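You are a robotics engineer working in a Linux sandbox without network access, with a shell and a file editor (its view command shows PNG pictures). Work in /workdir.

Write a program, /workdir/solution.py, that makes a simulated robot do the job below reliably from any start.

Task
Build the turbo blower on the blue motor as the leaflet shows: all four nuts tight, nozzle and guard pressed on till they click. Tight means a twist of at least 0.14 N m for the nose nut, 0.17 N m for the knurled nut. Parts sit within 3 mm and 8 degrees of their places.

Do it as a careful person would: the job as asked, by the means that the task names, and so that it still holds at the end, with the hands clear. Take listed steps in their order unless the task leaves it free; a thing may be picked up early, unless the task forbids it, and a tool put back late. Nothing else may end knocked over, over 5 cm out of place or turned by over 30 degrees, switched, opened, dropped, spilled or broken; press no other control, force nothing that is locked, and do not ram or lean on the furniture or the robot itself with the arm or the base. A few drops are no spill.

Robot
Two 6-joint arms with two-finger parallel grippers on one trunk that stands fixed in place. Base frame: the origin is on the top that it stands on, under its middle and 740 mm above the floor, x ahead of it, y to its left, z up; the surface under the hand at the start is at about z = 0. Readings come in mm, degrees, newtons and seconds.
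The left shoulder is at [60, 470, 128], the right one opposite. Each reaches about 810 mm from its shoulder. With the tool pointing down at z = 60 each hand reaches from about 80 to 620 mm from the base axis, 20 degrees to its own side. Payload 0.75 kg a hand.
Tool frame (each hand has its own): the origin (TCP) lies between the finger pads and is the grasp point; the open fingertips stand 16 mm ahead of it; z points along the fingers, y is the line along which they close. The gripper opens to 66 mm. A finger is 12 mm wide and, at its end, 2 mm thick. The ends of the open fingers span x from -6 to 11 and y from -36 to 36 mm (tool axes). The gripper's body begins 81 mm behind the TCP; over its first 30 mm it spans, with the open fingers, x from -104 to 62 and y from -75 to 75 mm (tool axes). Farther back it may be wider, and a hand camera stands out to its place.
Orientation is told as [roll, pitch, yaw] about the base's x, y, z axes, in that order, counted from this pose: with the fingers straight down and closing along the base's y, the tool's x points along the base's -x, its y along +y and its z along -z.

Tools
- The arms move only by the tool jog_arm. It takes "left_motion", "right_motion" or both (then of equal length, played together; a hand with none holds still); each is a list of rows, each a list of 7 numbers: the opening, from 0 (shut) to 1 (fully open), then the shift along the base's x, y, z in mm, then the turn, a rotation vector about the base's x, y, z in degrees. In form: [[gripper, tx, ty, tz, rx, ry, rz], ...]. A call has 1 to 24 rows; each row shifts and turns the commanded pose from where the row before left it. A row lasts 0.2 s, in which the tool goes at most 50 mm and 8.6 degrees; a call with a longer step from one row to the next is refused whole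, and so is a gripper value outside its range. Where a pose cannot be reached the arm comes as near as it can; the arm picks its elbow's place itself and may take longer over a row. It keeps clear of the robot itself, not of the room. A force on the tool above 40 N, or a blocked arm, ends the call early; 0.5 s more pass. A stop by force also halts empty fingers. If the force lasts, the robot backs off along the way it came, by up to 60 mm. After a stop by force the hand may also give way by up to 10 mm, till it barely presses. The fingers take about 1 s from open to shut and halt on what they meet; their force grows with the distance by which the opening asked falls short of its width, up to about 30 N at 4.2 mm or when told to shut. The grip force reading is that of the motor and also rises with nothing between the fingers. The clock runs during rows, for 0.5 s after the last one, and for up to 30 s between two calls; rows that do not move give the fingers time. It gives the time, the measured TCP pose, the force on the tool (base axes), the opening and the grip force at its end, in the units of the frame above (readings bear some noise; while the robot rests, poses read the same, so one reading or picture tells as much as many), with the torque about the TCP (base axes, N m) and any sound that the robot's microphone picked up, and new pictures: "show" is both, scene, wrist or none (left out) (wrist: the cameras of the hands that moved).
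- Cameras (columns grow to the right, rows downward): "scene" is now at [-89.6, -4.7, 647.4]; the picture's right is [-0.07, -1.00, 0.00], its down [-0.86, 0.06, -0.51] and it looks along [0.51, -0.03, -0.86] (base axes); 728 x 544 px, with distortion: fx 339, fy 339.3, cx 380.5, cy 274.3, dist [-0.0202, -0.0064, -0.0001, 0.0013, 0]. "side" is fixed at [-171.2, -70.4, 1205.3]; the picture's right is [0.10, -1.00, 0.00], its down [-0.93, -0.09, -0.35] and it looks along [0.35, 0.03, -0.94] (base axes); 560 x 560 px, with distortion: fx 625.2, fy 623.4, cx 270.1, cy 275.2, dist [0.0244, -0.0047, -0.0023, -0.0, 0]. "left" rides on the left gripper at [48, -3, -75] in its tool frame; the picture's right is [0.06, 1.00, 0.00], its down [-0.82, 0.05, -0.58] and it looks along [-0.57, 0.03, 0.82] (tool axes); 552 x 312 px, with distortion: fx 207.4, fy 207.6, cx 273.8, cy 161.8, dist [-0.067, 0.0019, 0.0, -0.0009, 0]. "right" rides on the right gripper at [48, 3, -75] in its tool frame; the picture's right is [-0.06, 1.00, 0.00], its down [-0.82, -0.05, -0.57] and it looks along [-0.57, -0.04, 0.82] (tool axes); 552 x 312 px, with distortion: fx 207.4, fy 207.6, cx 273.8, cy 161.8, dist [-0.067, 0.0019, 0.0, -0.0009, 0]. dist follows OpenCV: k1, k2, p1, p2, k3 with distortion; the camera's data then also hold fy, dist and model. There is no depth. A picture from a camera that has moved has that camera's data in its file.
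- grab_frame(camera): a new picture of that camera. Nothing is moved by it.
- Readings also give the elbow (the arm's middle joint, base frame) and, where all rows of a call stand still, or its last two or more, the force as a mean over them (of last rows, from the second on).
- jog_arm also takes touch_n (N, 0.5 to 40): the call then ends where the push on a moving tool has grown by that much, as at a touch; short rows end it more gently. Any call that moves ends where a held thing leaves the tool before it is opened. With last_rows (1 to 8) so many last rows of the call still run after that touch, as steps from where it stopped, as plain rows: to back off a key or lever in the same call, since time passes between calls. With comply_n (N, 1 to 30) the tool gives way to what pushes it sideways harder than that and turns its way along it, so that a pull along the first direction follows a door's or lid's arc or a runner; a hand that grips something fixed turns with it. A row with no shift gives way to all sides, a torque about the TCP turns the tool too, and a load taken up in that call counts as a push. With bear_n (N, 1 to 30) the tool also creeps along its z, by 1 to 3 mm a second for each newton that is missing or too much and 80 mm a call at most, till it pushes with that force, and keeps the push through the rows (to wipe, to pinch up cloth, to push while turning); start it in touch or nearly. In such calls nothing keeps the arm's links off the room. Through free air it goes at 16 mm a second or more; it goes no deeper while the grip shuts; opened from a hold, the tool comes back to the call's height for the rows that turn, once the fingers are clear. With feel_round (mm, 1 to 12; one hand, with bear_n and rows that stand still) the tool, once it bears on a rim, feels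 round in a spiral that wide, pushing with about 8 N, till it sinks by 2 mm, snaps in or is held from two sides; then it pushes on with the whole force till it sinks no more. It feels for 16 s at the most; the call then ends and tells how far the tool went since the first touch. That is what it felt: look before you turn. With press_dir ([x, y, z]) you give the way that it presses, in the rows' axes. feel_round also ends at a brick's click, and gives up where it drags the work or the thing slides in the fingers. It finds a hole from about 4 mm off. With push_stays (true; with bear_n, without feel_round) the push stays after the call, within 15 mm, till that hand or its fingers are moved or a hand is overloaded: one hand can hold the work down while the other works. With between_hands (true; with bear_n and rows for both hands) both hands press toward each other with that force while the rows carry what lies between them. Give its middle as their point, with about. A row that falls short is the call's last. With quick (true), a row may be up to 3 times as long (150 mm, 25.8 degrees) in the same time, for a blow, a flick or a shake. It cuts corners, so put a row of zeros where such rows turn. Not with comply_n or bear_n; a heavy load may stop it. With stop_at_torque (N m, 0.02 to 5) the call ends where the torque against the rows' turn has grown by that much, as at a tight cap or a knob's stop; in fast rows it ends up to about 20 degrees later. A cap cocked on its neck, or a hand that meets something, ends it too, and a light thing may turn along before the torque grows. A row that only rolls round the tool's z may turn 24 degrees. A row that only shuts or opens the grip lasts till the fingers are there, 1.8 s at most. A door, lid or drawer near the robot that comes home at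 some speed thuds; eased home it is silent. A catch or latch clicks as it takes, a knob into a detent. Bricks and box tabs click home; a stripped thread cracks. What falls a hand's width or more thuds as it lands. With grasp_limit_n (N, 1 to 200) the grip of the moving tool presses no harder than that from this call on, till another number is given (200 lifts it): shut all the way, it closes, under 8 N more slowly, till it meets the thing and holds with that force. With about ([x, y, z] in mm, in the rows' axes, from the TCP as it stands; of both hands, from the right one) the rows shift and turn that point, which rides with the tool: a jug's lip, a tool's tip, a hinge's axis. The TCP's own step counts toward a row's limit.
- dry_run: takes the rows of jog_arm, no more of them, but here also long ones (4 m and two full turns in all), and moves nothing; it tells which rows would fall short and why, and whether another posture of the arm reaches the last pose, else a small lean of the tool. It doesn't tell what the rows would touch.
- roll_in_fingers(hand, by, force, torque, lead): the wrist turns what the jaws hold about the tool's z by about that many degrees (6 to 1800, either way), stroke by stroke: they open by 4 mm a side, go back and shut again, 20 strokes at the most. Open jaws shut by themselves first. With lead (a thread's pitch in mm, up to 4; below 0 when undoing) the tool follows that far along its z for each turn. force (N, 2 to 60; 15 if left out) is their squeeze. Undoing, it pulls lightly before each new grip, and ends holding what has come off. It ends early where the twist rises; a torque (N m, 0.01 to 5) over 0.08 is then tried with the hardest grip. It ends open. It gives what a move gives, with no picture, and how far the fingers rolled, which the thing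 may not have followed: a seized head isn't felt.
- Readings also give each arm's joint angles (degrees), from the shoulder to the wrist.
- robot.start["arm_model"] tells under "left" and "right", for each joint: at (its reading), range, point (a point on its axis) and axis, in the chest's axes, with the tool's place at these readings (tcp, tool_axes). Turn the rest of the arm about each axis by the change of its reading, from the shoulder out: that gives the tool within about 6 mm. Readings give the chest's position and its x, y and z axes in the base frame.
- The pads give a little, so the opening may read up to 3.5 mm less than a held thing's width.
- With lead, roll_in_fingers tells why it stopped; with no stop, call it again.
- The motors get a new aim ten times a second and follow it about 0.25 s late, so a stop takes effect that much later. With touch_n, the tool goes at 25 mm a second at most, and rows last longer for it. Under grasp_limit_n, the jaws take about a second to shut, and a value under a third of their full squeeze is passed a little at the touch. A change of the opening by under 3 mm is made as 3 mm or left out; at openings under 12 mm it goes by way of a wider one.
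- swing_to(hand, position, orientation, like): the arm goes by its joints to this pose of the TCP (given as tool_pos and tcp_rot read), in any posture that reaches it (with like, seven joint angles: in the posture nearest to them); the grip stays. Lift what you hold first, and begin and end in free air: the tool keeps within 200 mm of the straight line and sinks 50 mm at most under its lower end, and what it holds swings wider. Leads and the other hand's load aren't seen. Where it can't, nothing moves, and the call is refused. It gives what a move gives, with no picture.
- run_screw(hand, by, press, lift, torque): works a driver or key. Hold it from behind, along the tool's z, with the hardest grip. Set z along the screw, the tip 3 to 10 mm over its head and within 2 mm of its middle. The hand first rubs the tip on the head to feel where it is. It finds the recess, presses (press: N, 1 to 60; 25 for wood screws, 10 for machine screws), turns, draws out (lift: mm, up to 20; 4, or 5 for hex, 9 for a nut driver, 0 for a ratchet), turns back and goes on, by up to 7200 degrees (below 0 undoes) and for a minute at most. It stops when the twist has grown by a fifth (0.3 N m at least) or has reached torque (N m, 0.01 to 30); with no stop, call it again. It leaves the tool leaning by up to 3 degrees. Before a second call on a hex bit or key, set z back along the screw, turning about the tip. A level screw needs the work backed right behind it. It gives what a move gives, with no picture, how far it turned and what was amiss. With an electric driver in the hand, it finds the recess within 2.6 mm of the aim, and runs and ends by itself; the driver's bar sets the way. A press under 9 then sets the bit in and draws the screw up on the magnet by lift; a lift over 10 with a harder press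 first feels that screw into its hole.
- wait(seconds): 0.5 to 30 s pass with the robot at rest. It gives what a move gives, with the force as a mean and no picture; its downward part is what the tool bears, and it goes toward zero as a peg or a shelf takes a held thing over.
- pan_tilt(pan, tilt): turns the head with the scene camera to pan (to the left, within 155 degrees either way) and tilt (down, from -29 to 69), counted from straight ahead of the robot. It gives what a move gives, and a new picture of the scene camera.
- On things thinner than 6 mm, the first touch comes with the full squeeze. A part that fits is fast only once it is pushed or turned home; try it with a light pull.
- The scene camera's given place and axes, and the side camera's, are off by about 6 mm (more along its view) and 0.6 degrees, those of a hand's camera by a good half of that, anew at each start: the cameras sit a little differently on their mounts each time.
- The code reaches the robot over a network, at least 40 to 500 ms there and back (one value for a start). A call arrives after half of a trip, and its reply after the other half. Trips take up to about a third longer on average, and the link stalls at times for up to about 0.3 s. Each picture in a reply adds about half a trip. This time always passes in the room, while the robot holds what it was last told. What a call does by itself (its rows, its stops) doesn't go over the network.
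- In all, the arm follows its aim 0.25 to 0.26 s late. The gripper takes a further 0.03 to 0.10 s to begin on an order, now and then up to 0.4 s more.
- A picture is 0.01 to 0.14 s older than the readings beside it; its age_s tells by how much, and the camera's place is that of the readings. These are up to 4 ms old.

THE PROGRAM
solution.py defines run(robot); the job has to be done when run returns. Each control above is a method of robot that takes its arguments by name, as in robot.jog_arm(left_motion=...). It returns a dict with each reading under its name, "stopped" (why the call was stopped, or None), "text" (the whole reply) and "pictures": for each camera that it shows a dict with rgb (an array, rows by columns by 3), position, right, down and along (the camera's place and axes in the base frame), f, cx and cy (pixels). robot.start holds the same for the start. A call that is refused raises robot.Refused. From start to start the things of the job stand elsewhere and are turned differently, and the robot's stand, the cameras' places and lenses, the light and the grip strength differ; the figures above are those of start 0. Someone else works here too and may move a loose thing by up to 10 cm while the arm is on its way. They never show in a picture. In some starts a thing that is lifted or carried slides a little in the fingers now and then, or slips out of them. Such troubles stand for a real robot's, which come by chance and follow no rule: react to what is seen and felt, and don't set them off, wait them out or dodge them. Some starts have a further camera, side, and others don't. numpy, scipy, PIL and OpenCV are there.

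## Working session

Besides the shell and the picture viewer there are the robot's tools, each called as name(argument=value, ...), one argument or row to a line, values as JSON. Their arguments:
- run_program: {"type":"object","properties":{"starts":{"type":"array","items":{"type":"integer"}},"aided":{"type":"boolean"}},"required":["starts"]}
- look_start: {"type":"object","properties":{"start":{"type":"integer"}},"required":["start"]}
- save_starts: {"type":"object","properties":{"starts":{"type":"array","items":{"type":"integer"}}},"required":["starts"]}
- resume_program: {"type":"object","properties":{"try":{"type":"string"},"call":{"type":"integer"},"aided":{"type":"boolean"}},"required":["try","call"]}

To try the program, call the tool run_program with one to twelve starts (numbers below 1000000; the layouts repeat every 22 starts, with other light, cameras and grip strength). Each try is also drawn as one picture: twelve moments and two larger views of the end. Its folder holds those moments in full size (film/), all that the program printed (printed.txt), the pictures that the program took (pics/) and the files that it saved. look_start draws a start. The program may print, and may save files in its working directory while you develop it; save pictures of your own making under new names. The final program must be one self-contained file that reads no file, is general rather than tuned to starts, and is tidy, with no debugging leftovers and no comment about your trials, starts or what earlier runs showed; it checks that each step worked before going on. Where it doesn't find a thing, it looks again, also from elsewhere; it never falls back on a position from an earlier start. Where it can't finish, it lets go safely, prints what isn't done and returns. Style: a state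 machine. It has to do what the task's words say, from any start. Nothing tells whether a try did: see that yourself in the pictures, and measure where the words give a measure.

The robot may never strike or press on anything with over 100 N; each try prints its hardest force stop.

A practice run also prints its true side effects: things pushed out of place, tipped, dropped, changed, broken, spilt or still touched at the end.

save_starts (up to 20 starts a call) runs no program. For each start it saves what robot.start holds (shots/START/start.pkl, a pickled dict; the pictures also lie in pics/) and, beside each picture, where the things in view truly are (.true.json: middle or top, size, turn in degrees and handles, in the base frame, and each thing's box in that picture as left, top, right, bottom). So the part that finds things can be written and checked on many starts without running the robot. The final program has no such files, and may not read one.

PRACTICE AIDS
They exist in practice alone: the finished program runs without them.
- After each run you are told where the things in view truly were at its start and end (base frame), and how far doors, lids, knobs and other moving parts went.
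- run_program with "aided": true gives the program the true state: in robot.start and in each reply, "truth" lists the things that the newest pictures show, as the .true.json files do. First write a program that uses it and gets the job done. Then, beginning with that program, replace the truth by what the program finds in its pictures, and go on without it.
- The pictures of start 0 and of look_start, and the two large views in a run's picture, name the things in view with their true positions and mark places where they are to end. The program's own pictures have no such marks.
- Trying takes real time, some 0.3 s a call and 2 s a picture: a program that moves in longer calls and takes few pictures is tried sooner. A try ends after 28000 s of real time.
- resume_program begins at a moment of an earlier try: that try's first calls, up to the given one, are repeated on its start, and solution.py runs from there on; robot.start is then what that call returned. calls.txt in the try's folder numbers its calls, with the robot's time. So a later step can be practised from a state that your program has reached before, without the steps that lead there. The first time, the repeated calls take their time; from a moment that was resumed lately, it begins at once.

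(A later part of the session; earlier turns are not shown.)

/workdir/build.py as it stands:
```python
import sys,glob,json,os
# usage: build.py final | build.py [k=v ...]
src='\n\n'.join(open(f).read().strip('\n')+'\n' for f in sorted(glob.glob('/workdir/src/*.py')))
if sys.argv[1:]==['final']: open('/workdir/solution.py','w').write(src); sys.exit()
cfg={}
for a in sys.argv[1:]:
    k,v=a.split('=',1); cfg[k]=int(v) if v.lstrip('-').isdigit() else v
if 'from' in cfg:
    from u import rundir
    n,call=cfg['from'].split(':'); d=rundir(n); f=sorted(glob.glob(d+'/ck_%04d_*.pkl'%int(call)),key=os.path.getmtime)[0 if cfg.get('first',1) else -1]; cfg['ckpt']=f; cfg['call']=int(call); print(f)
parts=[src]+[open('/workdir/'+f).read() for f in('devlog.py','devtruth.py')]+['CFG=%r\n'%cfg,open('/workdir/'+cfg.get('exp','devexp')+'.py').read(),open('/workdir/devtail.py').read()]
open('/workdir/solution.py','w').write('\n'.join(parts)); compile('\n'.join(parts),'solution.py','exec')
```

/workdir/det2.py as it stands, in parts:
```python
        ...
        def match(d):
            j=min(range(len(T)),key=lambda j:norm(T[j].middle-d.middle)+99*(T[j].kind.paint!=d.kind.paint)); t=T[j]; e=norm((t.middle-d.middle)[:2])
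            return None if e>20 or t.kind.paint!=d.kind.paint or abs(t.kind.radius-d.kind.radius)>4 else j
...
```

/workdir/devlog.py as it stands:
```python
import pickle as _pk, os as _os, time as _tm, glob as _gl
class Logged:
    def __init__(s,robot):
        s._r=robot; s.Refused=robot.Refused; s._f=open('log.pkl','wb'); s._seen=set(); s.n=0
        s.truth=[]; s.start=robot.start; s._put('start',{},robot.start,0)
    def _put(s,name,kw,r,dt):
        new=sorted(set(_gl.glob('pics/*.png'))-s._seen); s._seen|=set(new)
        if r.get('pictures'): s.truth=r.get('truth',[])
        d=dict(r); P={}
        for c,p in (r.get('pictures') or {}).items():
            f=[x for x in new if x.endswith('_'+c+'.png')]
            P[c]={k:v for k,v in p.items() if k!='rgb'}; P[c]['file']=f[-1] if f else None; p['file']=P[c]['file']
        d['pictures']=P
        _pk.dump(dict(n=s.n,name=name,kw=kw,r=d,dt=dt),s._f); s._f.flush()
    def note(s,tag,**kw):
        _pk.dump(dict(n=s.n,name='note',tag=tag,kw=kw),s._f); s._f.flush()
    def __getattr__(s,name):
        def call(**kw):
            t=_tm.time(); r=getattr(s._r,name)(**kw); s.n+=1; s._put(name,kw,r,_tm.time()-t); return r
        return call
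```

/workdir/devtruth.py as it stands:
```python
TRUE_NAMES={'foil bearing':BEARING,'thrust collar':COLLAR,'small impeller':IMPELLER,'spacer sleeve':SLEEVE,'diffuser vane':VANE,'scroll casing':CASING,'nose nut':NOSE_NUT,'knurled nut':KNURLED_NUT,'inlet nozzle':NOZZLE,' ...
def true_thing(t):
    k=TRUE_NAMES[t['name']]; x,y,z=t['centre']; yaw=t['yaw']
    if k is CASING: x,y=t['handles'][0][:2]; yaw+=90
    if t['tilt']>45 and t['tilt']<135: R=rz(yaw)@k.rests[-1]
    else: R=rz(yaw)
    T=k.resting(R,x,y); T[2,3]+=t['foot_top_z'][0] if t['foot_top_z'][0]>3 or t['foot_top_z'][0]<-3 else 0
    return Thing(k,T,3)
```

resume_program(
  try="runs/044_start33",
  call=43,
  aided=true,
)

```text
start 33: the program ran to its end; ended at 233 s after 35 calls; force stops 0; side effects: none; picture: runs/045_start33/film.png
truly, at the start (base frame, mm): foil bearing middle [250.0, 452.0, 11.0], turned 117.0 degrees; thrust collar middle [98.0, 285.0, 8.0], turned 51.0 degrees; small impeller middle [253.0, 317.0, 23.0], turned -93.0 degrees; spacer sleeve middle [139.0, 19.0, 8.0], turned 136.0 degrees; diffuser vane middle [427.0, 436.0, 12.0], turned -136.0 degrees; diffuser vane middle [278.0, 199.0, 12.0], turned -138.0 degrees; diffuser vane middle [481.0, 490.0, 12.0], turned -94.0 degrees; diffuser vane middle [531.0, 422.0, 12.0], turned -148.0 degrees; diffuser vane middle [146.0, 281.0, 12.0], turned -87.0 degrees; diffuser vane middle [462.0, 67.0, 12.0], turned -14.0 degrees; diffuser vane middle [392.0, 157.0, 12.0], turned -38.0 degrees; scroll casing middle [284.0, -225.0, 35.0], turned -104.0 degrees; nose nut middle [205.0, -370.0, 10.0], turned 51.0 degrees; knurled nut middle [110.0, -260.0, 9.0], turned -23.0 degrees; knurled nut middle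 [195.0, -78.0, 9.0], turned -133.0 degrees; knurled nut middle [395.0, -91.0, 9.0], turned -109.0 degrees
truly, at the end (base frame, mm): foil bearing middle [320.0, 50.0, 59.0], turned 117.0 degrees; thrust collar middle [320.0, 50.0, 78.0], turned 140.0 degrees; small impeller middle [253.0, 317.0, 23.0], turned -93.0 degrees; spacer sleeve middle [139.0, 19.0, 8.0], turned 136.0 degrees; diffuser vane middle [427.0, 436.0, 12.0], turned -136.0 degrees; diffuser vane middle [278.0, 199.0, 12.0], turned -138.0 degrees; diffuser vane middle [481.0, 490.0, 12.0], turned -94.0 degrees; diffuser vane middle [531.0, 422.0, 12.0], turned -148.0 degrees; diffuser vane middle [146.0, 281.0, 12.0], turned -87.0 degrees; diffuser vane middle [462.0, 67.0, 12.0], turned -14.0 degrees; diffuser vane middle [392.0, 157.0, 12.0], turned -38.0 degrees; scroll casing middle [284.0, -225.0, 35.0], turned -104.0 degrees; nose nut middle [205.0, -370.0, 10.0], turned 51.0 degrees; knurled nut middle [110.0, -260.0, 9.0], turned -23.0 degrees; knurled nut middle [195.0, -78.0, 9.0], turned -133.0 degrees; knurled nut middle [395.0, -91.0, 9.0], turned -109.0 degrees
end NEXT left 16 built 2 calls 78 [] 0
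```

```bash
cd /workdir && python build.py from=44_23:286 until=9
```

```text
/workdir/runs/044_start23/ck_0286_CARRY.pkl
```

resume_program(
  try="runs/044_start23",
  call=286,
  aided=true,
)

```text
start 23: the program ran to its end; ended at 779 s after 43 calls; force stops 0; side effects: none; picture: runs/046_start23/film.png
truly, at the start (base frame, mm): foil bearing middle [300.0, 197.0, 11.0], turned -122.0 degrees; thrust collar middle [467.0, 377.0, 8.0], turned -102.0 degrees; small impeller middle [276.0, 372.0, 23.0], turned -131.0 degrees; spacer sleeve middle [264.0, 52.0, 8.0], turned 65.0 degrees; diffuser vane middle [181.0, 24.0, 12.0], turned 171.0 degrees; diffuser vane middle [428.0, 5.0, 3.0], turned 80.0 degrees; diffuser vane middle [235.0, 219.0, 12.0], turned 87.0 degrees; diffuser vane middle [130.0, 176.0, 12.0], turned 89.0 degrees; diffuser vane middle [480.0, 136.0, 12.0], turned 124.0 degrees; diffuser vane middle [424.0, 74.0, 12.0], turned -97.0 degrees; diffuser vane middle [490.0, 46.0, 12.0], turned 9.0 degrees; scroll casing middle [363.0, -255.0, 35.0], turned -129.0 degrees; nose nut middle [124.0, -84.0, 10.0], turned -153.0 degrees; knurled nut middle [198.0, -56.0, 9.0], turned 124.0 degrees; knurled nut middle [73.0, -107.0, 9.0], turned 33.0 degrees; knurled nut middle [106.0, -215.0, 9.0], turned 101.0 degrees
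truly, at the end (base frame, mm): foil bearing middle [320.0, -50.0, 59.0], turned 120.0 degrees; thrust collar middle [320.0, -49.0, 78.0], turned 145.0 degrees; small impeller middle [276.0, 372.0, 23.0], turned -131.0 degrees; spacer sleeve middle [264.0, 52.0, 8.0], turned 65.0 degrees; diffuser vane middle [371.0, -38.0, 88.0], turned 73.0 degrees; diffuser vane middle [361.0, -82.0, 88.0], turned 21.0 degrees; diffuser vane middle [270.0, -38.0, 88.0], turned -133.0 degrees; diffuser vane middle [320.0, -102.0, 88.0], turned -30.0 degrees; diffuser vane middle [343.0, -3.0, 88.0], turned 124.0 degrees; diffuser vane middle [297.0, -3.0, 88.0], turned 176.0 degrees; diffuser vane middle [279.0, -83.0, 88.0], turned -81.0 degrees; scroll casing middle [363.0, -255.0, 35.0], turned -129.0 degrees; nose nut middle [124.0, -84.0, 10.0], turned -153.0 degrees; knurled nut middle [198.0, -56.0, 9.0], turned 124.0 degrees; knurled nut middle [73.0, -107.0, 9.0], turned 33.0 degrees; knurled nut middle [106.0, -215.0, 9.0], turned 101.0 degrees
end NEXT left 9 built 9 calls 329 [] 0
```

```bash
cd /workdir && cat > t4.py <<'E'
import re,glob
for f in sorted(glob.glob('runs/0[234]*/trace.txt')):
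    st=''
    for l in open(f):
        m=re.match(r'#(\d+) (\w+) (.*?) left',l)
        if m: st=m[1]+' '+m[2]+' '+m[3]
        if 'held thing left' in l and not l.startswith('!!'): print(f.split('/')[1],st,re.sub(r'\s+',' ',l)[:125])
E
python t4.py | cut -c1-190; python build.py
```

```text
020_start0 530 TIGHTEN knurled nut  #544 r rows 15 w 0.0 gf 24 F [2. 7. 2.] rel [ 4.08 5.63 16.8 18.09 -11.56 104.56] {'stop_at_torque': 0.1} stopped in row 12 
024_start3 54 GRASP thrust collar  #60 l rows 8 w 0.0 gf 23 F [ 0. 3. -1.] rel [ -1.5 0.2 -42.1 0.2 -0.2 -0. ] stopped in row 5 (left hand): the held thing lef
025_start0 683 TIGHTEN knurled nut  #727 r rows 15 w 0.0 gf 24 F [2. 3. 1.] tips [-6.6 -1.5 19.8] tw 0.01 rolled -98 {'stop_at_torque': 0.1} stopped in row 4 (r
026_start5 223 APPROACH diffuser vane  #255 l rows 6 w 0.0 gf 25 F [-5. 3. 1.] at [402. 422. 26.] stopped in row 5 (left hand): the held thing left the tool 
026_start5 223 APPROACH diffuser vane <run_path>.Halted: stopped in row 5 (left hand): the held thing left the tool; the commanded pose is now the measured one 
027_start5 223 APPROACH diffuser vane  #261 l rows 8 w 7.2 gf 0 F [-6. -2. -2.] at [380. 437. 40.] stopped in row 8 (left hand): the held thing left the tool 
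036_start4 327 TIGHTEN nose nut  #336 l rows 24 w 0.0 gf 26 F [-2. 4. -2.] tips [ 1.5 0.6 32.7] tw 0.01 rolled 34 {'stop_at_torque': 0.1} stopped in row 15 (
036_start5 611 GRASP knurled nut  #618 r rows 8 w 0.0 gf 26 F [ 2. -1. 0.] rel [ -1.3 -0.4 -55.9 -0.2 -0.1 -0.1] stopped in row 8 (right hand): the held thing
036_start5 746 TIGHTEN knurled nut  #765 r rows 24 w 0.0 gf 26 F [ -6. -11. -5.] tips [-1.6 -1.2 20.9] tw -0.04 rolled 54 {'stop_at_torque': 0.1} stopped in row
036_start5 746 TIGHTEN knurled nut  #783 r rows 24 w 0.0 gf 26 F [-2. -6. -2.] tips [-1.7 -0.5 19.7] tw 0.03 rolled 48 {'stop_at_torque': 0.1} stopped in row 16
036_start5 824 CARRY knurled nut  #825 l rows 16 w 0.0 gf 25 F [-1. 5. -2.] rel [ 15.9 -37.6 85.8 0.1 2.2 -42.6] stopped in row 6 (left hand): the held thing 
036_start8 446 FINISH   #447 r rows 34 w 2.5 gf 0 F [-4. -7. -3.] at [271. -61. 123.] stopped in row 4 (right hand): the held thing left the tool 
040_start14 69 CARRY thrust collar  #70 l rows 20 w 0.0 gf 24 F [-1. 2. -2.] rel [191.3 67. 65. -0.3 -0.7 -83.8] stopped in row 5 (left hand): the held thing le
040_start20 36 GRASP foil bearing  #41 l rows 8 w 4.3 gf 0 F [ 5. -2. 2.] rel [ 0.7 0.6 -31.4 -0.2 -0. -0. ] stopped in row 5 (left hand): the held thing left 
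044_start26 401 GRASP scroll casing  #407 r rows 8 w 0.0 gf 24 F [-1. -1. -1.] rel [ -0.5 2. -52.5 0.7 -0.8 0.1] stopped in row 8 (right hand): the held thing le
044_start26 418 CARRY scroll casing  #419 r rows 28 w 0.0 gf 23 F [-4. -2. -2.] rel [ 151.6 -201.4 49.5 0. -0.2 -30.3] stopped in row 6 (right hand): the held th
044_start29 296 GRASP impeller  #302 l rows 8 w 0.0 gf 24 F [-3. 1. -2.] rel [ 0.3 0.3 -54.7 0.3 -0.5 0.1] stopped in row 8 (left hand): the held thing left
044_start34 566 GRASP knurled nut  #571 r rows 8 w 0.0 gf 24 F [-1. 2. -1.] rel [ 2.1 -1.5 -50.3 -0.3 0.2 0.1] stopped in row 7 (right hand): the held thing le
```

run_program(
  starts=[41,42,43,44,45,46,47,48,49,50,51,52],
  aided=true,
)

```text
start 41: the program ran to its end; ended at 1780 s after 755 calls; force stops 0; side effects: none; picture: runs/047_start41/film.png
truly, at the start (base frame, mm): foil bearing middle [270.0, -109.0, 11.0], turned -30.0 degrees; thrust collar middle [131.0, 98.0, 8.0], turned -109.0 degrees; small impeller middle [301.0, 239.0, 23.0], turned 171.0 degrees; spacer sleeve middle [458.0, 363.0, 8.0], turned -12.0 degrees; diffuser vane middle [285.0, 424.0, 12.0], turned -168.0 degrees; diffuser vane middle [233.0, 335.0, 12.0], turned -108.0 degrees; diffuser vane middle [190.0, 390.0, 12.0], turned 87.0 degrees; diffuser vane middle [221.0, 258.0, 12.0], turned 150.0 degrees; diffuser vane middle [222.0, 175.0, 12.0], turned -13.0 degrees; diffuser vane middle [317.0, 526.0, 12.0], turned -84.0 degrees; diffuser vane middle [422.0, 75.0, 12.0], turned -64.0 degrees; scroll casing middle [414.0, -242.0, 35.0], turned 13.0 degrees; nose nut middle [225.0, -249.0, 10.0], turned -161.0 degrees; knurled nut middle [472.0, -90.0, 9.0], turned 138.0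 degrees; knurled nut middle [80.0, -42.0, 9.0], turned 117.0 degrees; knurled nut middle [325.0, -88.0, 9.0], turned -139.0 degrees
truly, at the end (base frame, mm): foil bearing middle [320.0, 50.0, 59.0], turned -18.0 degrees; small impeller middle [320.0, 50.0, 108.0], turned 79.0 degrees; spacer sleeve middle [320.0, 50.0, 138.0], turned -151.0 degrees; diffuser vane middle [361.0, 18.0, 88.0], turned 22.0 degrees; diffuser vane middle [269.0, 62.0, 88.0], turned -133.0 degrees; diffuser vane middle [320.0, -2.0, 88.0], turned -30.0 degrees; diffuser vane middle [371.0, 62.0, 88.0], turned 73.0 degrees; diffuser vane middle [279.0, 18.0, 88.0], turned -82.0 degrees; diffuser vane middle [298.0, 97.0, 88.0], turned 176.0 degrees; diffuser vane middle [343.0, 97.0, 88.0], turned 124.0 degrees; scroll casing middle [317.0, 42.0, 119.0], turned -90.0 degrees; nose nut middle [320.0, 50.0, 158.0], turned 73.0 degrees; knurled nut middle [259.0, 101.0, 131.0], turned 92.0 degrees; knurled nut middle [386.0, 96.0, 131.0], turned -6.0 degrees; knurled nut middle [341.0, -27.0, 131.0], turned 0.0 degrees; inlet nozzle middle [321.0, 50.0, 163.0], turned 95.0 degrees
end DONE left 0 built 18 calls 755 [] 0

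start 42: the program ran to its end; ended at 2229 s after 877 calls; force stops 0; side effects: none; picture: runs/047_start42/film.png
truly, at the start (base frame, mm): foil bearing middle [293.0, 297.0, 11.0], turned 2.0 degrees; thrust collar middle [505.0, 7.0, 8.0], turned -158.0 degrees; small impeller middle [258.0, 491.0, 23.0], turned 10.0 degrees; spacer sleeve middle [329.0, 383.0, 8.0], turned -83.0 degrees; diffuser vane middle [59.0, 135.0, 12.0], turned -124.0 degrees; diffuser vane middle [485.0, 314.0, 12.0], turned 8.0 degrees; diffuser vane middle [318.0, 246.0, 12.0], turned -57.0 degrees; diffuser vane middle [218.0, 222.0, 12.0], turned -115.0 degrees; diffuser vane middle [135.0, 302.0, 12.0], turned -27.0 degrees; diffuser vane middle [331.0, 503.0, 12.0], turned -18.0 degrees; diffuser vane middle [466.0, 106.0, 12.0], turned -87.0 degrees; scroll casing middle [446.0, -124.0, 35.0], turned -173.0 degrees; nose nut middle [138.0, -155.0, 10.0], turned -44.0 degrees; knurled nut middle [224.0, -87.0, 9.0], turned 141.0 degrees; knurled nut middle [213.0, -141.0, 9.0], turned 70.0 degrees; knurled nut middle [151.0, 108.0, 9.0], turned 155.0 degrees
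truly, at the end (base frame, mm): foil bearing middle [320.0, 50.0, 59.0], turned 2.0 degrees; thrust collar middle [320.0, 50.0, 78.0], turned -103.0 degrees; small impeller middle [320.0, 50.0, 108.0], turned 99.0 degrees; spacer sleeve middle [320.0, 50.0, 138.0], turned -23.0 degrees; diffuser vane middle [269.0, 62.0, 88.0], turned -133.0 degrees; diffuser vane middle [360.0, 18.0, 88.0], turned 22.0 degrees; diffuser vane middle [297.0, 97.0, 88.0], turned 176.0 degrees; diffuser vane middle [279.0, 18.0, 88.0], turned -81.0 degrees; diffuser vane middle [342.0, 97.0, 88.0], turned 124.0 degrees; diffuser vane middle [371.0, 61.0, 88.0], turned 73.0 degrees; diffuser vane middle [320.0, -2.0, 88.0], turned -30.0 degrees; scroll casing middle [316.0, 42.0, 119.0], turned -90.0 degrees; nose nut middle [320.0, 50.0, 158.0], turned 90.0 degrees; knurled nut middle [341.0, -27.0, 131.0], turned 107.0 degrees; knurled nut middle [386.0, 96.0, 131.0], turned -103.0 degrees; knurled nut middle [259.0, 101.0, 131.0], turned -94.0 degrees
end DONE left 0 built 18 calls 877 ['#68 stopped in row 7 (left hand): the held t', '#415 stopped in row 8 (left hand): the held t'] 2

start 43: the program ran to its end; ended at 1911 s after 744 calls; force stops 1, the hardest at 40 N; side effects: none; picture: runs/047_start43/film.png
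truly, at the start (base frame, mm): foil bearing middle [452.0, 94.0, 11.0], turned -2.0 degrees; thrust collar middle [186.0, 496.0, 8.0], turned 87.0 degrees; small impeller middle [140.0, 93.0, 23.0], turned 162.0 degrees; spacer sleeve middle [476.0, 237.0, 8.0], turned 124.0 degrees; diffuser vane middle [424.0, 273.0, 12.0], turned 59.0 degrees; diffuser vane middle [505.0, 40.0, 12.0], turned -80.0 degrees; diffuser vane middle [464.0, 506.0, 12.0], turned 79.0 degrees; diffuser vane middle [284.0, 406.0, 12.0], turned 28.0 degrees; diffuser vane middle [226.0, 250.0, 12.0], turned -81.0 degrees; diffuser vane middle [438.0, 169.0, 12.0], turned 170.0 degrees; diffuser vane middle [298.0, 325.0, 12.0], turned -35.0 degrees; scroll casing middle [386.0, -147.0, 35.0], turned -96.0 degrees; nose nut middle [266.0, 215.0, 10.0], turned 53.0 degrees; knurled nut middle [189.0, -16.0, 9.0], turned 62.0 degrees; knurled nut middle [358.0, -337.0, 9.0], turned 31.0 degrees; knurled nut middle [451.0, -285.0, 9.0], turned 86.0 degrees
truly, at the end (base frame, mm): foil bearing middle [320.0, 50.0, 59.0], turned -5.0 degrees; thrust collar middle [320.0, 50.0, 78.0], turned 117.0 degrees; small impeller middle [320.0, 50.0, 108.0], turned -140.0 degrees; spacer sleeve middle [320.0, 50.0, 138.0], turned -44.0 degrees; diffuser vane middle [320.0, -2.0, 88.0], turned -30.0 degrees; diffuser vane middle [280.0, 18.0, 88.0], turned -82.0 degrees; diffuser vane middle [361.0, 18.0, 88.0], turned 22.0 degrees; diffuser vane middle [297.0, 97.0, 88.0], turned 176.0 degrees; diffuser vane middle [269.0, 61.0, 88.0], turned -133.0 degrees; diffuser vane middle [371.0, 62.0, 88.0], turned 73.0 degrees; scroll casing middle [316.0, 42.0, 119.0], turned -90.0 degrees; nose nut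 middle [320.0, 50.0, 158.0], turned -97.0 degrees; knurled nut middle [386.0, 96.0, 131.0], turned 130.0 degrees; knurled nut middle [341.0, -27.0, 131.0], turned 117.0 degrees; knurled nut middle [259.0, 101.0, 131.0], turned 63.0 degrees; inlet nozzle middle [320.0, 51.0, 163.0], turned 51.0 degrees
end DONE left 0 built 18 calls 744 ['#306 stopped in row 4 (left hand): the force ', '#311 stopped in row 10 (left hand): the held '] 2

start 44: the program ran to its end; ended at 1122 s after 390 calls; force stops 0; side effects: none; picture: runs/047_start44/film.png
truly, at the start (base frame, mm): foil bearing middle [425.0, 78.0, 11.0], turned -8.0 degrees; thrust collar middle [321.0, 387.0, 8.0], turned 58.0 degrees; small impeller middle [230.0, 233.0, 23.0], turned 158.0 degrees; spacer sleeve middle [196.0, -67.0, 8.0], turned -18.0 degrees; diffuser vane middle [303.0, 62.0, 12.0], turned 120.0 degrees; diffuser vane middle [298.0, 180.0, 12.0], turned 89.0 degrees; diffuser vane middle [221.0, 117.0, 12.0], turned 32.0 degrees; diffuser vane middle [358.0, 457.0, 12.0], turned 52.0 degrees; diffuser vane middle [317.0, 266.0, 12.0], turned 115.0 degrees; diffuser vane middle [288.0, 119.0, 12.0], turned 63.0 degrees; diffuser vane middle [429.0, 279.0, 12.0], turned -137.0 degrees; scroll casing middle [380.0, -275.0, 35.0], turned 177.0 degrees; nose nut middle [131.0, 197.0, 10.0], turned -84.0 degrees; knurled nut middle [223.0, -298.0, 9.0], turned -41.0 degrees; knurled nut middle [262.0, -202.0, 9.0], turned -178.0 degrees; knurled nut middle [108.0, -344.0, 9.0], turned 106.0 degrees
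truly, at the end (base frame, mm): foil bearing middle [320.0, -50.0, 59.0], turned 23.0 degrees; thrust collar middle [320.0, -50.0, 78.0], turned -146.0 degrees; small impeller middle [230.0, 233.0, 23.0], turned 158.0 degrees; spacer sleeve middle [196.0, -67.0, 8.0], turned -18.0 degrees; diffuser vane middle [371.0, -38.0, 88.0], turned 73.0 degrees; diffuser vane middle [269.0, -38.0, 88.0], turned -133.0 degrees; diffuser vane middle [311.0, -95.0, 96.0], turned 152.0 degrees; diffuser vane middle [279.0, -82.0, 88.0], turned -82.0 degrees; diffuser vane middle [297.0, -3.0, 88.0], turned 176.0 degrees; diffuser vane middle [342.0, -3.0, 88.0], turned 124.0 degrees; diffuser vane middle [361.0, -82.0, 88.0], turned 21.0 degrees; scroll casing middle [380.0, -275.0, 35.0], turned 177.0 degrees; nose nut middle [131.0, 197.0, 10.0], turned -84.0 degrees; knurled nut middle [223.0, -298.0, 9.0], turned -41.0 degrees; knurled nut middle [262.0, -202.0, 9.0], turned -178.0 degrees; knurled nut middle [108.0, -344.0, 9.0], turned 106.0 degrees
end DONE left 10 built 8 calls 390 ['#185 the diffuser vane is not in its seat', '#331 the diffuser vane is not to be found', '#358 the diffuser vane is not to be found', '#389 the diffuser vane is not to be found'] 4

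start 45: the program ran to its end; ended at 1773 s after 739 calls; force stops 0; side effects: none; picture: runs/047_start45/film.png
truly, at the start (base frame, mm): foil bearing middle [300.0, 197.0, 11.0], turned -122.0 degrees; thrust collar middle [467.0, 377.0, 8.0], turned -102.0 degrees; small impeller middle [276.0, 372.0, 23.0], turned -131.0 degrees; spacer sleeve middle [264.0, 52.0, 8.0], turned 65.0 degrees; diffuser vane middle [181.0, 23.0, 12.0], turned 171.0 degrees; diffuser vane middle [428.0, 5.0, 3.0], turned 80.0 degrees; diffuser vane middle [235.0, 219.0, 12.0], turned 87.0 degrees; diffuser vane middle [130.0, 176.0, 12.0], turned 89.0 degrees; diffuser vane middle [481.0, 135.0, 12.0], turned 123.0 degrees; diffuser vane middle [424.0, 74.0, 12.0], turned -97.0 degrees; diffuser vane middle [490.0, 46.0, 12.0], turned 9.0 degrees; scroll casing middle [363.0, -255.0, 35.0], turned -129.0 degrees; nose nut middle [124.0, -84.0, 10.0], turned -153.0 degrees; knurled nut middle [198.0, -56.0, 9.0], turned 124.0 degrees; knurled nut middle [73.0, -107.0, 9.0], turned 33.0 degrees; knurled nut middle [106.0, -215.0, 9.0], turned 101.0 degrees
truly, at the end (base frame, mm): foil bearing middle [320.0, -50.0, 59.0], turned 123.0 degrees; thrust collar middle [320.0, -50.0, 78.0], turned -161.0 degrees; small impeller middle [320.0, -50.0, 108.0], turned -42.0 degrees; spacer sleeve middle [320.0, -50.0, 138.0], turned 120.0 degrees; diffuser vane middle [279.0, -83.0, 88.0], turned -81.0 degrees; diffuser vane middle [371.0, -38.0, 88.0], turned 72.0 degrees; diffuser vane middle [270.0, -39.0, 88.0], turned -133.0 degrees; diffuser vane middle [342.0, -3.0, 88.0], turned 124.0 degrees; diffuser vane middle [298.0, -3.0, 88.0], turned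 177.0 degrees; diffuser vane middle [361.0, -82.0, 88.0], turned 21.0 degrees; diffuser vane middle [320.0, -102.0, 88.0], turned -30.0 degrees; scroll casing middle [316.0, -59.0, 119.0], turned -90.0 degrees; nose nut middle [320.0, -50.0, 158.0], turned -109.0 degrees; knurled nut middle [386.0, -4.0, 131.0], turned 127.0 degrees; knurled nut middle [259.0, 1.0, 131.0], turned -22.0 degrees; knurled nut middle [341.0, -127.0, 131.0], turned -161.0 degrees
end DONE left 0 built 18 calls 739 ['#321 stopped in row 6 (left hand): the held t', '#685 the nozzle does not go in'] 2

start 46: the program ran to its end; ended at 1795 s after 683 calls; force stops 0; side effects: none; picture: runs/047_start46/film.png
truly, at the start (base frame, mm): foil bearing middle [191.0, 250.0, 11.0], turned -141.0 degrees; thrust collar middle [277.0, 487.0, 8.0], turned 101.0 degrees; small impeller middle [-37.0, 239.0, 23.0], turned 121.0 degrees; spacer sleeve middle [467.0, 222.0, 8.0], turned 94.0 degrees; diffuser vane middle [269.0, 175.0, 12.0], turned -146.0 degrees; diffuser vane middle [398.0, 163.0, 12.0], turned -48.0 degrees; diffuser vane middle [391.0, 346.0, 12.0], turned 109.0 degrees; diffuser vane middle [241.0, 341.0, 12.0], turned -61.0 degrees; diffuser vane middle [462.0, 464.0, 12.0], turned -180.0 degrees; diffuser vane middle [92.0, 44.0, 12.0], turned -143.0 degrees; diffuser vane middle [348.0, 170.0, 12.0], turned 146.0 degrees; scroll casing middle [386.0, -131.0, 35.0], turned 79.0 degrees; nose nut middle [338.0, -301.0, 10.0], turned 150.0 degrees; knurled nut middle [158.0, -306.0, 9.0], turned 104.0 degrees; knurled nut middle [144.0, -127.0, 9.0], turned -35.0 degrees; knurled nut middle [202.0, -113.0, 9.0], turned 161.0 degrees
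truly, at the end (base frame, mm): foil bearing middle [270.0, 50.0, 59.0], turned -145.0 degrees; thrust collar middle [270.0, 50.0, 78.0], turned 161.0 degrees; small impeller middle [270.0, 50.0, 108.0], turned 28.0 degrees; spacer sleeve middle [270.0, 50.0, 138.0], turned 136.0 degrees; diffuser vane middle [311.0, 18.0, 88.0], turned 21.0 degrees; diffuser vane middle [230.0, 18.0, 88.0], turned -81.0 degrees; diffuser vane middle [247.0, 97.0, 88.0], turned 176.0 degrees; diffuser vane middle [219.0, 62.0, 88.0], turned -133.0 degrees; diffuser vane middle [321.0, 61.0, 88.0], turned 73.0 degrees; scroll casing middle [265.0, 42.0, 119.0], turned -90.0 degrees; nose nut middle [270.0, 50.0, 158.0], turned 18.0 degrees; knurled nut middle [209.0, 101.0, 131.0], turned 34.0 degrees; knurled nut middle [291.0, -27.0, 131.0], turned 63.0 degrees; knurled nut middle [336.0, 96.0, 131.0], turned 114.0 degrees; inlet nozzle middle [270.0, 51.0, 163.0], turned -137.0 degrees; inlet guard middle [270.0, 51.0, 185.0], turned -176.0 degrees
end DONE left 0 built 18 calls 683 [] 0

start 47: the program ran to its end; ended at 1493 s after 636 calls; force stops 0; side effects: none; picture: runs/047_start47/film.png
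truly, at the start (base frame, mm): foil bearing middle [188.0, 126.0, 11.0], turned 126.0 degrees; thrust collar middle [169.0, 212.0, 8.0], turned 92.0 degrees; small impeller middle [360.0, 534.0, 23.0], turned 176.0 degrees; spacer sleeve middle [170.0, 327.0, 8.0], turned 165.0 degrees; diffuser vane middle [208.0, 285.0, 12.0], turned 66.0 degrees; diffuser vane middle [310.0, 276.0, 12.0], turned 116.0 degrees; diffuser vane middle [347.0, 229.0, 12.0], turned -140.0 degrees; diffuser vane middle [393.0, 170.0, 12.0], turned -2.0 degrees; diffuser vane middle [446.0, 341.0, 12.0], turned 87.0 degrees; diffuser vane middle [298.0, 443.0, 12.0], turned 29.0 degrees; diffuser vane middle [318.0, 160.0, 12.0], turned 55.0 degrees; scroll casing middle [446.0, -204.0, 35.0], turned -172.0 degrees; nose nut middle [146.0, 3.0, 10.0], turned -176.0 degrees; knurled nut middle [300.0, -153.0, 9.0], turned -33.0 degrees; knurled nut middle [64.0, -148.0, 9.0], turned 1.0 degrees; knurled nut middle [180.0, -179.0, 9.0], turned 163.0 degrees
truly, at the end (base frame, mm): foil bearing middle [320.0, 50.0, 59.0], turned 123.0 degrees; thrust collar middle [320.0, 50.0, 78.0], turned -29.0 degrees; small impeller middle [320.0, 50.0, 108.0], turned 99.0 degrees; spacer sleeve middle [320.0, 50.0, 138.0], turned 71.0 degrees; diffuser vane middle [269.0, 62.0, 88.0], turned -133.0 degrees; diffuser vane middle [361.0, 18.0, 88.0], turned 21.0 degrees; diffuser vane middle [343.0, 97.0, 88.0], turned 124.0 degrees; diffuser vane middle [298.0, 97.0, 88.0], turned 176.0 degrees; diffuser vane middle [280.0, 17.0, 88.0], turned -82.0 degrees; diffuser vane middle [320.0, -2.0, 88.0], turned -30.0 degrees; scroll casing middle [315.0, 42.0, 119.0], turned -90.0 degrees; nose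 nut middle [320.0, 50.0, 158.0], turned 54.0 degrees; knurled nut middle [386.0, 96.0, 131.0], turned 167.0 degrees; knurled nut middle [341.0, -27.0, 131.0], turned 91.0 degrees; knurled nut middle [130.0, -48.0, 9.0], turned -49.0 degrees; inlet nozzle middle [249.0, -350.0, 18.0], turned -122.0 degrees
end DONE left 3 built 15 calls 626 ['#382 stopped in row 7 (right hand): the held ', '#603 stopped in row 6 (right hand): the held ', '#626 out of reach', '#626 it found no way there; nothing moved', '#626 it found no way there; nothing moved'] 13

start 48: the program ran to its end; ended at 1675 s after 735 calls; force stops 1, the hardest at 40 N; side effects: none; picture: runs/047_start48/film.png
truly, at the start (base frame, mm): foil bearing middle [84.0, 69.0, 11.0], turned -32.0 degrees; thrust collar middle [319.0, 236.0, 8.0], turned 124.0 degrees; small impeller middle [265.0, 326.0, 23.0], turned -25.0 degrees; spacer sleeve middle [451.0, 230.0, 8.0], turned -16.0 degrees; diffuser vane middle [297.0, 116.0, 12.0], turned 74.0 degrees; diffuser vane middle [491.0, 319.0, 12.0], turned 113.0 degrees; diffuser vane middle [173.0, 36.0, 12.0], turned 155.0 degrees; diffuser vane middle [260.0, 413.0, 12.0], turned 148.0 degrees; diffuser vane middle [264.0, 201.0, 12.0], turned 70.0 degrees; diffuser vane middle [456.0, 137.0, 12.0], turned -124.0 degrees; diffuser vane middle [444.0, -16.0, 12.0], turned -165.0 degrees; scroll casing middle [464.0, -204.0, 35.0], turned -122.0 degrees; nose nut middle [213.0, 92.0, 10.0], turned 52.0 degrees; knurled nut middle [225.0, -140.0, 9.0], turned 144.0 degrees; knurled nut middle [399.0, -378.0, 9.0], turned -33.0 degrees; knurled nut middle [332.0, -389.0, 9.0], turned 159.0 degrees
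truly, at the end (base frame, mm): foil bearing middle [320.0, 0.0, 59.0], turned 117.0 degrees; thrust collar middle [320.0, 0.0, 78.0], turned 64.0 degrees; small impeller middle [320.0, 0.0, 108.0], turned -88.0 degrees; diffuser vane middle [361.0, -32.0, 88.0], turned 21.0 degrees; diffuser vane middle [280.0, -32.0, 88.0], turned -81.0 degrees; diffuser vane middle [371.0, 11.0, 88.0], turned 72.0 degrees; diffuser vane middle [269.0, 11.0, 88.0], turned -133.0 degrees; diffuser vane middle [343.0, 47.0, 88.0], turned 125.0 degrees; diffuser vane middle [320.0, -52.0, 88.0], turned -30.0 degrees; scroll casing middle [316.0, -8.0, 119.0], turned -90.0 degrees; nose nut middle [320.0, 0.0, 158.0], turned -75.0 degrees; knurled nut middle [386.0, 46.0, 131.0], turned 166.0 degrees; knurled nut middle [259.0, 51.0, 131.0], turned 4.0 degrees; knurled nut middle [341.0, -77.0, 131.0], turned -101.0 degrees; inlet nozzle middle [320.0, 1.0, 163.0], turned 16.0 degrees; inlet guard middle [320.0, 1.0, 185.0], turned -126.0 degrees
end DONE left 0 built 18 calls 735 ['#410 stopped in row 8 (right hand): the held ', '#702 stopped in row 6 (right hand): the force'] 2

start 49: the program ran to its end; ended at 1894 s after 754 calls; force stops 3, the hardest at 40 N; side effects: none; picture: runs/047_start49/film.png
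truly, at the start (base frame, mm): foil bearing middle [220.0, 409.0, 11.0], turned 39.0 degrees; thrust collar middle [121.0, 98.0, 8.0], turned 173.0 degrees; small impeller middle [209.0, 188.0, 23.0], turned 108.0 degrees; spacer sleeve middle [445.0, 306.0, 8.0], turned 74.0 degrees; diffuser vane middle [226.0, 106.0, 12.0], turned -55.0 degrees; diffuser vane middle [283.0, 470.0, 12.0], turned 79.0 degrees; diffuser vane middle [386.0, 430.0, 3.0], turned -124.0 degrees; diffuser vane middle [434.0, 139.0, 12.0], turned 76.0 degrees; diffuser vane middle [446.0, 185.0, 12.0], turned -86.0 degrees; diffuser vane middle [420.0, -6.0, 12.0], turned 89.0 degrees; diffuser vane middle [429.0, -75.0, 12.0], turned -170.0 degrees; scroll casing middle [427.0, -431.0, 35.0], turned -86.0 degrees; nose nut middle [187.0, -415.0, 10.0], turned 59.0 degrees; knurled nut middle [222.0, 54.0, 9.0], turned 152.0 degrees; knurled nut middle [162.0, -240.0, 9.0], turned 98.0 degrees; knurled nut middle [467.0, -16.0, 9.0], turned 15.0 degrees
truly, at the end (base frame, mm): foil bearing middle [320.0, 0.0, 59.0], turned 129.0 degrees; thrust collar middle [320.0, 0.0, 78.0], turned 113.0 degrees; small impeller middle [320.0, 0.0, 108.0], turned -15.0 degrees; spacer sleeve middle [320.0, 0.0, 138.0], turned 11.0 degrees; diffuser vane middle [320.0, -52.0, 88.0], turned -30.0 degrees; diffuser vane middle [279.0, -33.0, 88.0], turned -83.0 degrees; diffuser vane middle [343.0, 47.0, 88.0], turned 124.0 degrees; diffuser vane middle [269.0, 11.0, 88.0], turned -133.0 degrees; diffuser vane middle [297.0, 47.0, 88.0], turned 176.0 degrees; diffuser vane middle [370.0, 11.0, 88.0], turned 73.0 degrees; diffuser vane middle [360.0, -32.0, 88.0], turned 21.0 degrees; scroll casing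 middle [316.0, -8.0, 119.0], turned -90.0 degrees; nose nut middle [320.0, 0.0, 158.0], turned 23.0 degrees; knurled nut middle [386.0, 46.0, 131.0], turned 113.0 degrees; knurled nut middle [341.0, -77.0, 131.0], turned -148.0 degrees; knurled nut middle [259.0, 51.0, 131.0], turned 64.0 degrees
end DONE left 0 built 18 calls 754 ['#722 stopped in row 5 (right hand): the force', '#724 stopped in row 3 (right hand): the force'] 2

start 50: the program ran to its end; ended at 1702 s after 753 calls; force stops 0; side effects: none; picture: runs/047_start50/film.png
truly, at the start (base frame, mm): foil bearing middle [249.0, 278.0, 11.0], turned -38.0 degrees; thrust collar middle [246.0, 107.0, 8.0], turned -90.0 degrees; small impeller middle [161.0, 341.0, 23.0], turned -61.0 degrees; spacer sleeve middle [409.0, -108.0, 8.0], turned -15.0 degrees; diffuser vane middle [419.0, 276.0, 12.0], turned -154.0 degrees; diffuser vane middle [276.0, 6.0, 12.0], turned 127.0 degrees; diffuser vane middle [182.0, 31.0, 12.0], turned -132.0 degrees; diffuser vane middle [90.0, 136.0, 12.0], turned -22.0 degrees; diffuser vane middle [391.0, -67.0, 12.0], turned -103.0 degrees; diffuser vane middle [413.0, 125.0, 12.0], turned 155.0 degrees; diffuser vane middle [135.0, -92.0, 12.0], turned 99.0 degrees; scroll casing middle [447.0, -355.0, 35.0], turned 87.0 degrees; nose nut middle [93.0, -205.0, 10.0], turned 94.0 degrees; knurled nut middle [324.0, -328.0, 9.0], turned 18.0 degrees; knurled nut middle [269.0, -241.0, 9.0], turned 119.0 degrees; knurled nut middle [266.0, -437.0, 9.0], turned 128.0 degrees
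truly, at the end (base frame, mm): foil bearing middle [270.0, -100.0, 59.0], turned -37.0 degrees; thrust collar middle [270.0, -100.0, 78.0], turned 119.0 degrees; small impeller middle [270.0, -100.0, 108.0], turned -137.0 degrees; spacer sleeve middle [270.0, -100.0, 138.0], turned -124.0 degrees; diffuser vane middle [230.0, -132.0, 88.0], turned -81.0 degrees; diffuser vane middle [270.0, -152.0, 88.0], turned -30.0 degrees; diffuser vane middle [320.0, -89.0, 88.0], turned 73.0 degrees; diffuser vane middle [247.0, -53.0, 88.0], turned 176.0 degrees; diffuser vane middle [219.0, -89.0, 88.0], turned -133.0 degrees; diffuser vane middle [310.0, -132.0, 88.0], turned 22.0 degrees; scroll casing middle [265.0, -108.0, 119.0], turned -90.0 degrees; nose nut middle [270.0, -100.0, 158.0], turned 126.0 degrees; knurled nut middle [291.0, -177.0, 131.0], turned 114.0 degrees; knurled nut middle [209.0, -49.0, 131.0], turned 140.0 degrees; knurled nut middle [336.0, -54.0, 131.0], turned -60.0 degrees; inlet nozzle middle [269.0, -100.0, 163.0], turned 129.0 degrees
end DONE left 0 built 18 calls 753 ['#243 the vane does not go into its slot'] 1

start 51: the program ran to its end; ended at 1946 s after 822 calls; force stops 0; side effects: none; picture: runs/047_start51/film.png
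truly, at the start (base frame, mm): foil bearing middle [261.0, 557.0, 11.0], turned -8.0 degrees; thrust collar middle [20.0, 152.0, 8.0], turned -140.0 degrees; small impeller middle [264.0, 276.0, 23.0], turned -68.0 degrees; spacer sleeve middle [519.0, 107.0, 8.0], turned 37.0 degrees; diffuser vane middle [483.0, 131.0, 12.0], turned -109.0 degrees; diffuser vane middle [372.0, 198.0, 12.0], turned -26.0 degrees; diffuser vane middle [213.0, 389.0, 12.0], turned -131.0 degrees; diffuser vane middle [111.0, 158.0, 12.0], turned 166.0 degrees; diffuser vane middle [201.0, 185.0, 12.0], turned 162.0 degrees; diffuser vane middle [453.0, 305.0, 12.0], turned -131.0 degrees; diffuser vane middle [330.0, -68.0, 12.0], turned 12.0 degrees; scroll casing middle [467.0, -124.0, 35.0], turned -163.0 degrees; nose nut middle [461.0, 66.0, 10.0], turned -45.0 degrees; knurled nut middle [46.0, -79.0, 9.0], turned 115.0 degrees; knurled nut middle [218.0, 133.0, 9.0], turned 111.0 degrees; knurled nut middle [175.0, 78.0, 9.0], turned -134.0 degrees
truly, at the end (base frame, mm): foil bearing middle [320.0, 100.0, 59.0], turned -10.0 degrees; thrust collar middle [320.0, 100.0, 78.0], turned 171.0 degrees; small impeller middle [320.0, 100.0, 108.0], turned -162.0 degrees; spacer sleeve middle [320.0, 100.0, 138.0], turned -62.0 degrees; diffuser vane middle [361.0, 67.0, 88.0], turned 22.0 degrees; diffuser vane middle [320.0, 48.0, 88.0], turned -30.0 degrees; diffuser vane middle [279.0, 67.0, 88.0], turned -81.0 degrees; diffuser vane middle [297.0, 147.0, 88.0], turned 176.0 degrees; diffuser vane middle [371.0, 111.0, 88.0], turned 73.0 degrees; diffuser vane middle [269.0, 111.0, 88.0], turned -133.0 degrees; scroll casing middle [316.0, 92.0, 119.0], turned -90.0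 degrees; nose nut middle [320.0, 100.0, 158.0], turned -84.0 degrees; knurled nut middle [259.0, 151.0, 131.0], turned 139.0 degrees; knurled nut middle [341.0, 23.0, 131.0], turned 61.0 degrees; knurled nut middle [386.0, 146.0, 131.0], turned -79.0 degrees; inlet nozzle middle [320.0, 101.0, 163.0], turned -121.0 degrees
end DONE left 0 built 18 calls 822 ['#648 stopped in row 6 (right hand): the held ', '#663 stopped in row 8 (right hand): the held ', '#723 stopped in row 7 (left hand): the held t'] 3

start 52: the program ran to its end; ended at 1526 s after 644 calls; force stops 1, the hardest at 40 N; side effects: none; picture: runs/047_start52/film.png
truly, at the start (base frame, mm): foil bearing middle [431.0, 38.0, 11.0], turned 135.0 degrees; thrust collar middle [271.0, 111.0, 8.0], turned -2.0 degrees; small impeller middle [40.0, 129.0, 23.0], turned 35.0 degrees; spacer sleeve middle [386.0, -201.0, 8.0], turned 27.0 degrees; diffuser vane middle [170.0, 287.0, 12.0], turned -157.0 degrees; diffuser vane middle [394.0, 449.0, 12.0], turned 24.0 degrees; diffuser vane middle [80.0, 257.0, 12.0], turned 28.0 degrees; diffuser vane middle [421.0, 355.0, 14.0], turned -13.0 degrees; diffuser vane middle [473.0, 380.0, 12.0], turned 179.0 degrees; diffuser vane middle [527.0, -104.0, 12.0], turned 19.0 degrees; diffuser vane middle [192.0, -94.0, 12.0], turned -2.0 degrees; scroll casing middle [577.0, -232.0, 35.0], turned -76.0 degrees; nose nut middle [340.0, -234.0, 10.0], turned 19.0 degrees; knurled nut middle [263.0, -263.0, 9.0], turned -150.0 degrees; knurled nut middle [186.0, -191.0, 9.0], turned -72.0 degrees; knurled nut middle [355.0, -388.0, 9.0], turned -96.0 degrees
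truly, at the end (base frame, mm): foil bearing middle [320.0, -50.0, 59.0], turned 167.0 degrees; thrust collar middle [320.0, -50.0, 78.0], turned 131.0 degrees; small impeller middle [320.0, -50.0, 108.0], turned 17.0 degrees; spacer sleeve middle [320.0, -50.0, 138.0], turned 113.0 degrees; diffuser vane middle [342.0, -3.0, 88.0], turned 123.0 degrees; diffuser vane middle [297.0, -3.0, 88.0], turned 176.0 degrees; diffuser vane middle [269.0, -39.0, 88.0], turned -133.0 degrees; diffuser vane middle [320.0, -102.0, 88.0], turned -30.0 degrees; diffuser vane middle [361.0, -82.0, 88.0], turned 22.0 degrees; diffuser vane middle [371.0, -39.0, 88.0], turned 73.0 degrees; diffuser vane middle [280.0, -82.0, 88.0], turned -81.0 degrees; scroll casing middle [316.0, -58.0, 119.0], turned -90.0 degrees; nose nut middle [320.0, -50.0, 158.0], turned -166.0 degrees; knurled nut middle [259.0, 1.0, 131.0], turned 171.0 degrees; knurled nut middle [341.0, -127.0, 131.0], turned 12.0 degrees; knurled nut middle [386.0, -4.0, 131.0], turned 168.0 degrees
end DONE left 0 built 18 calls 644 [] 0
```

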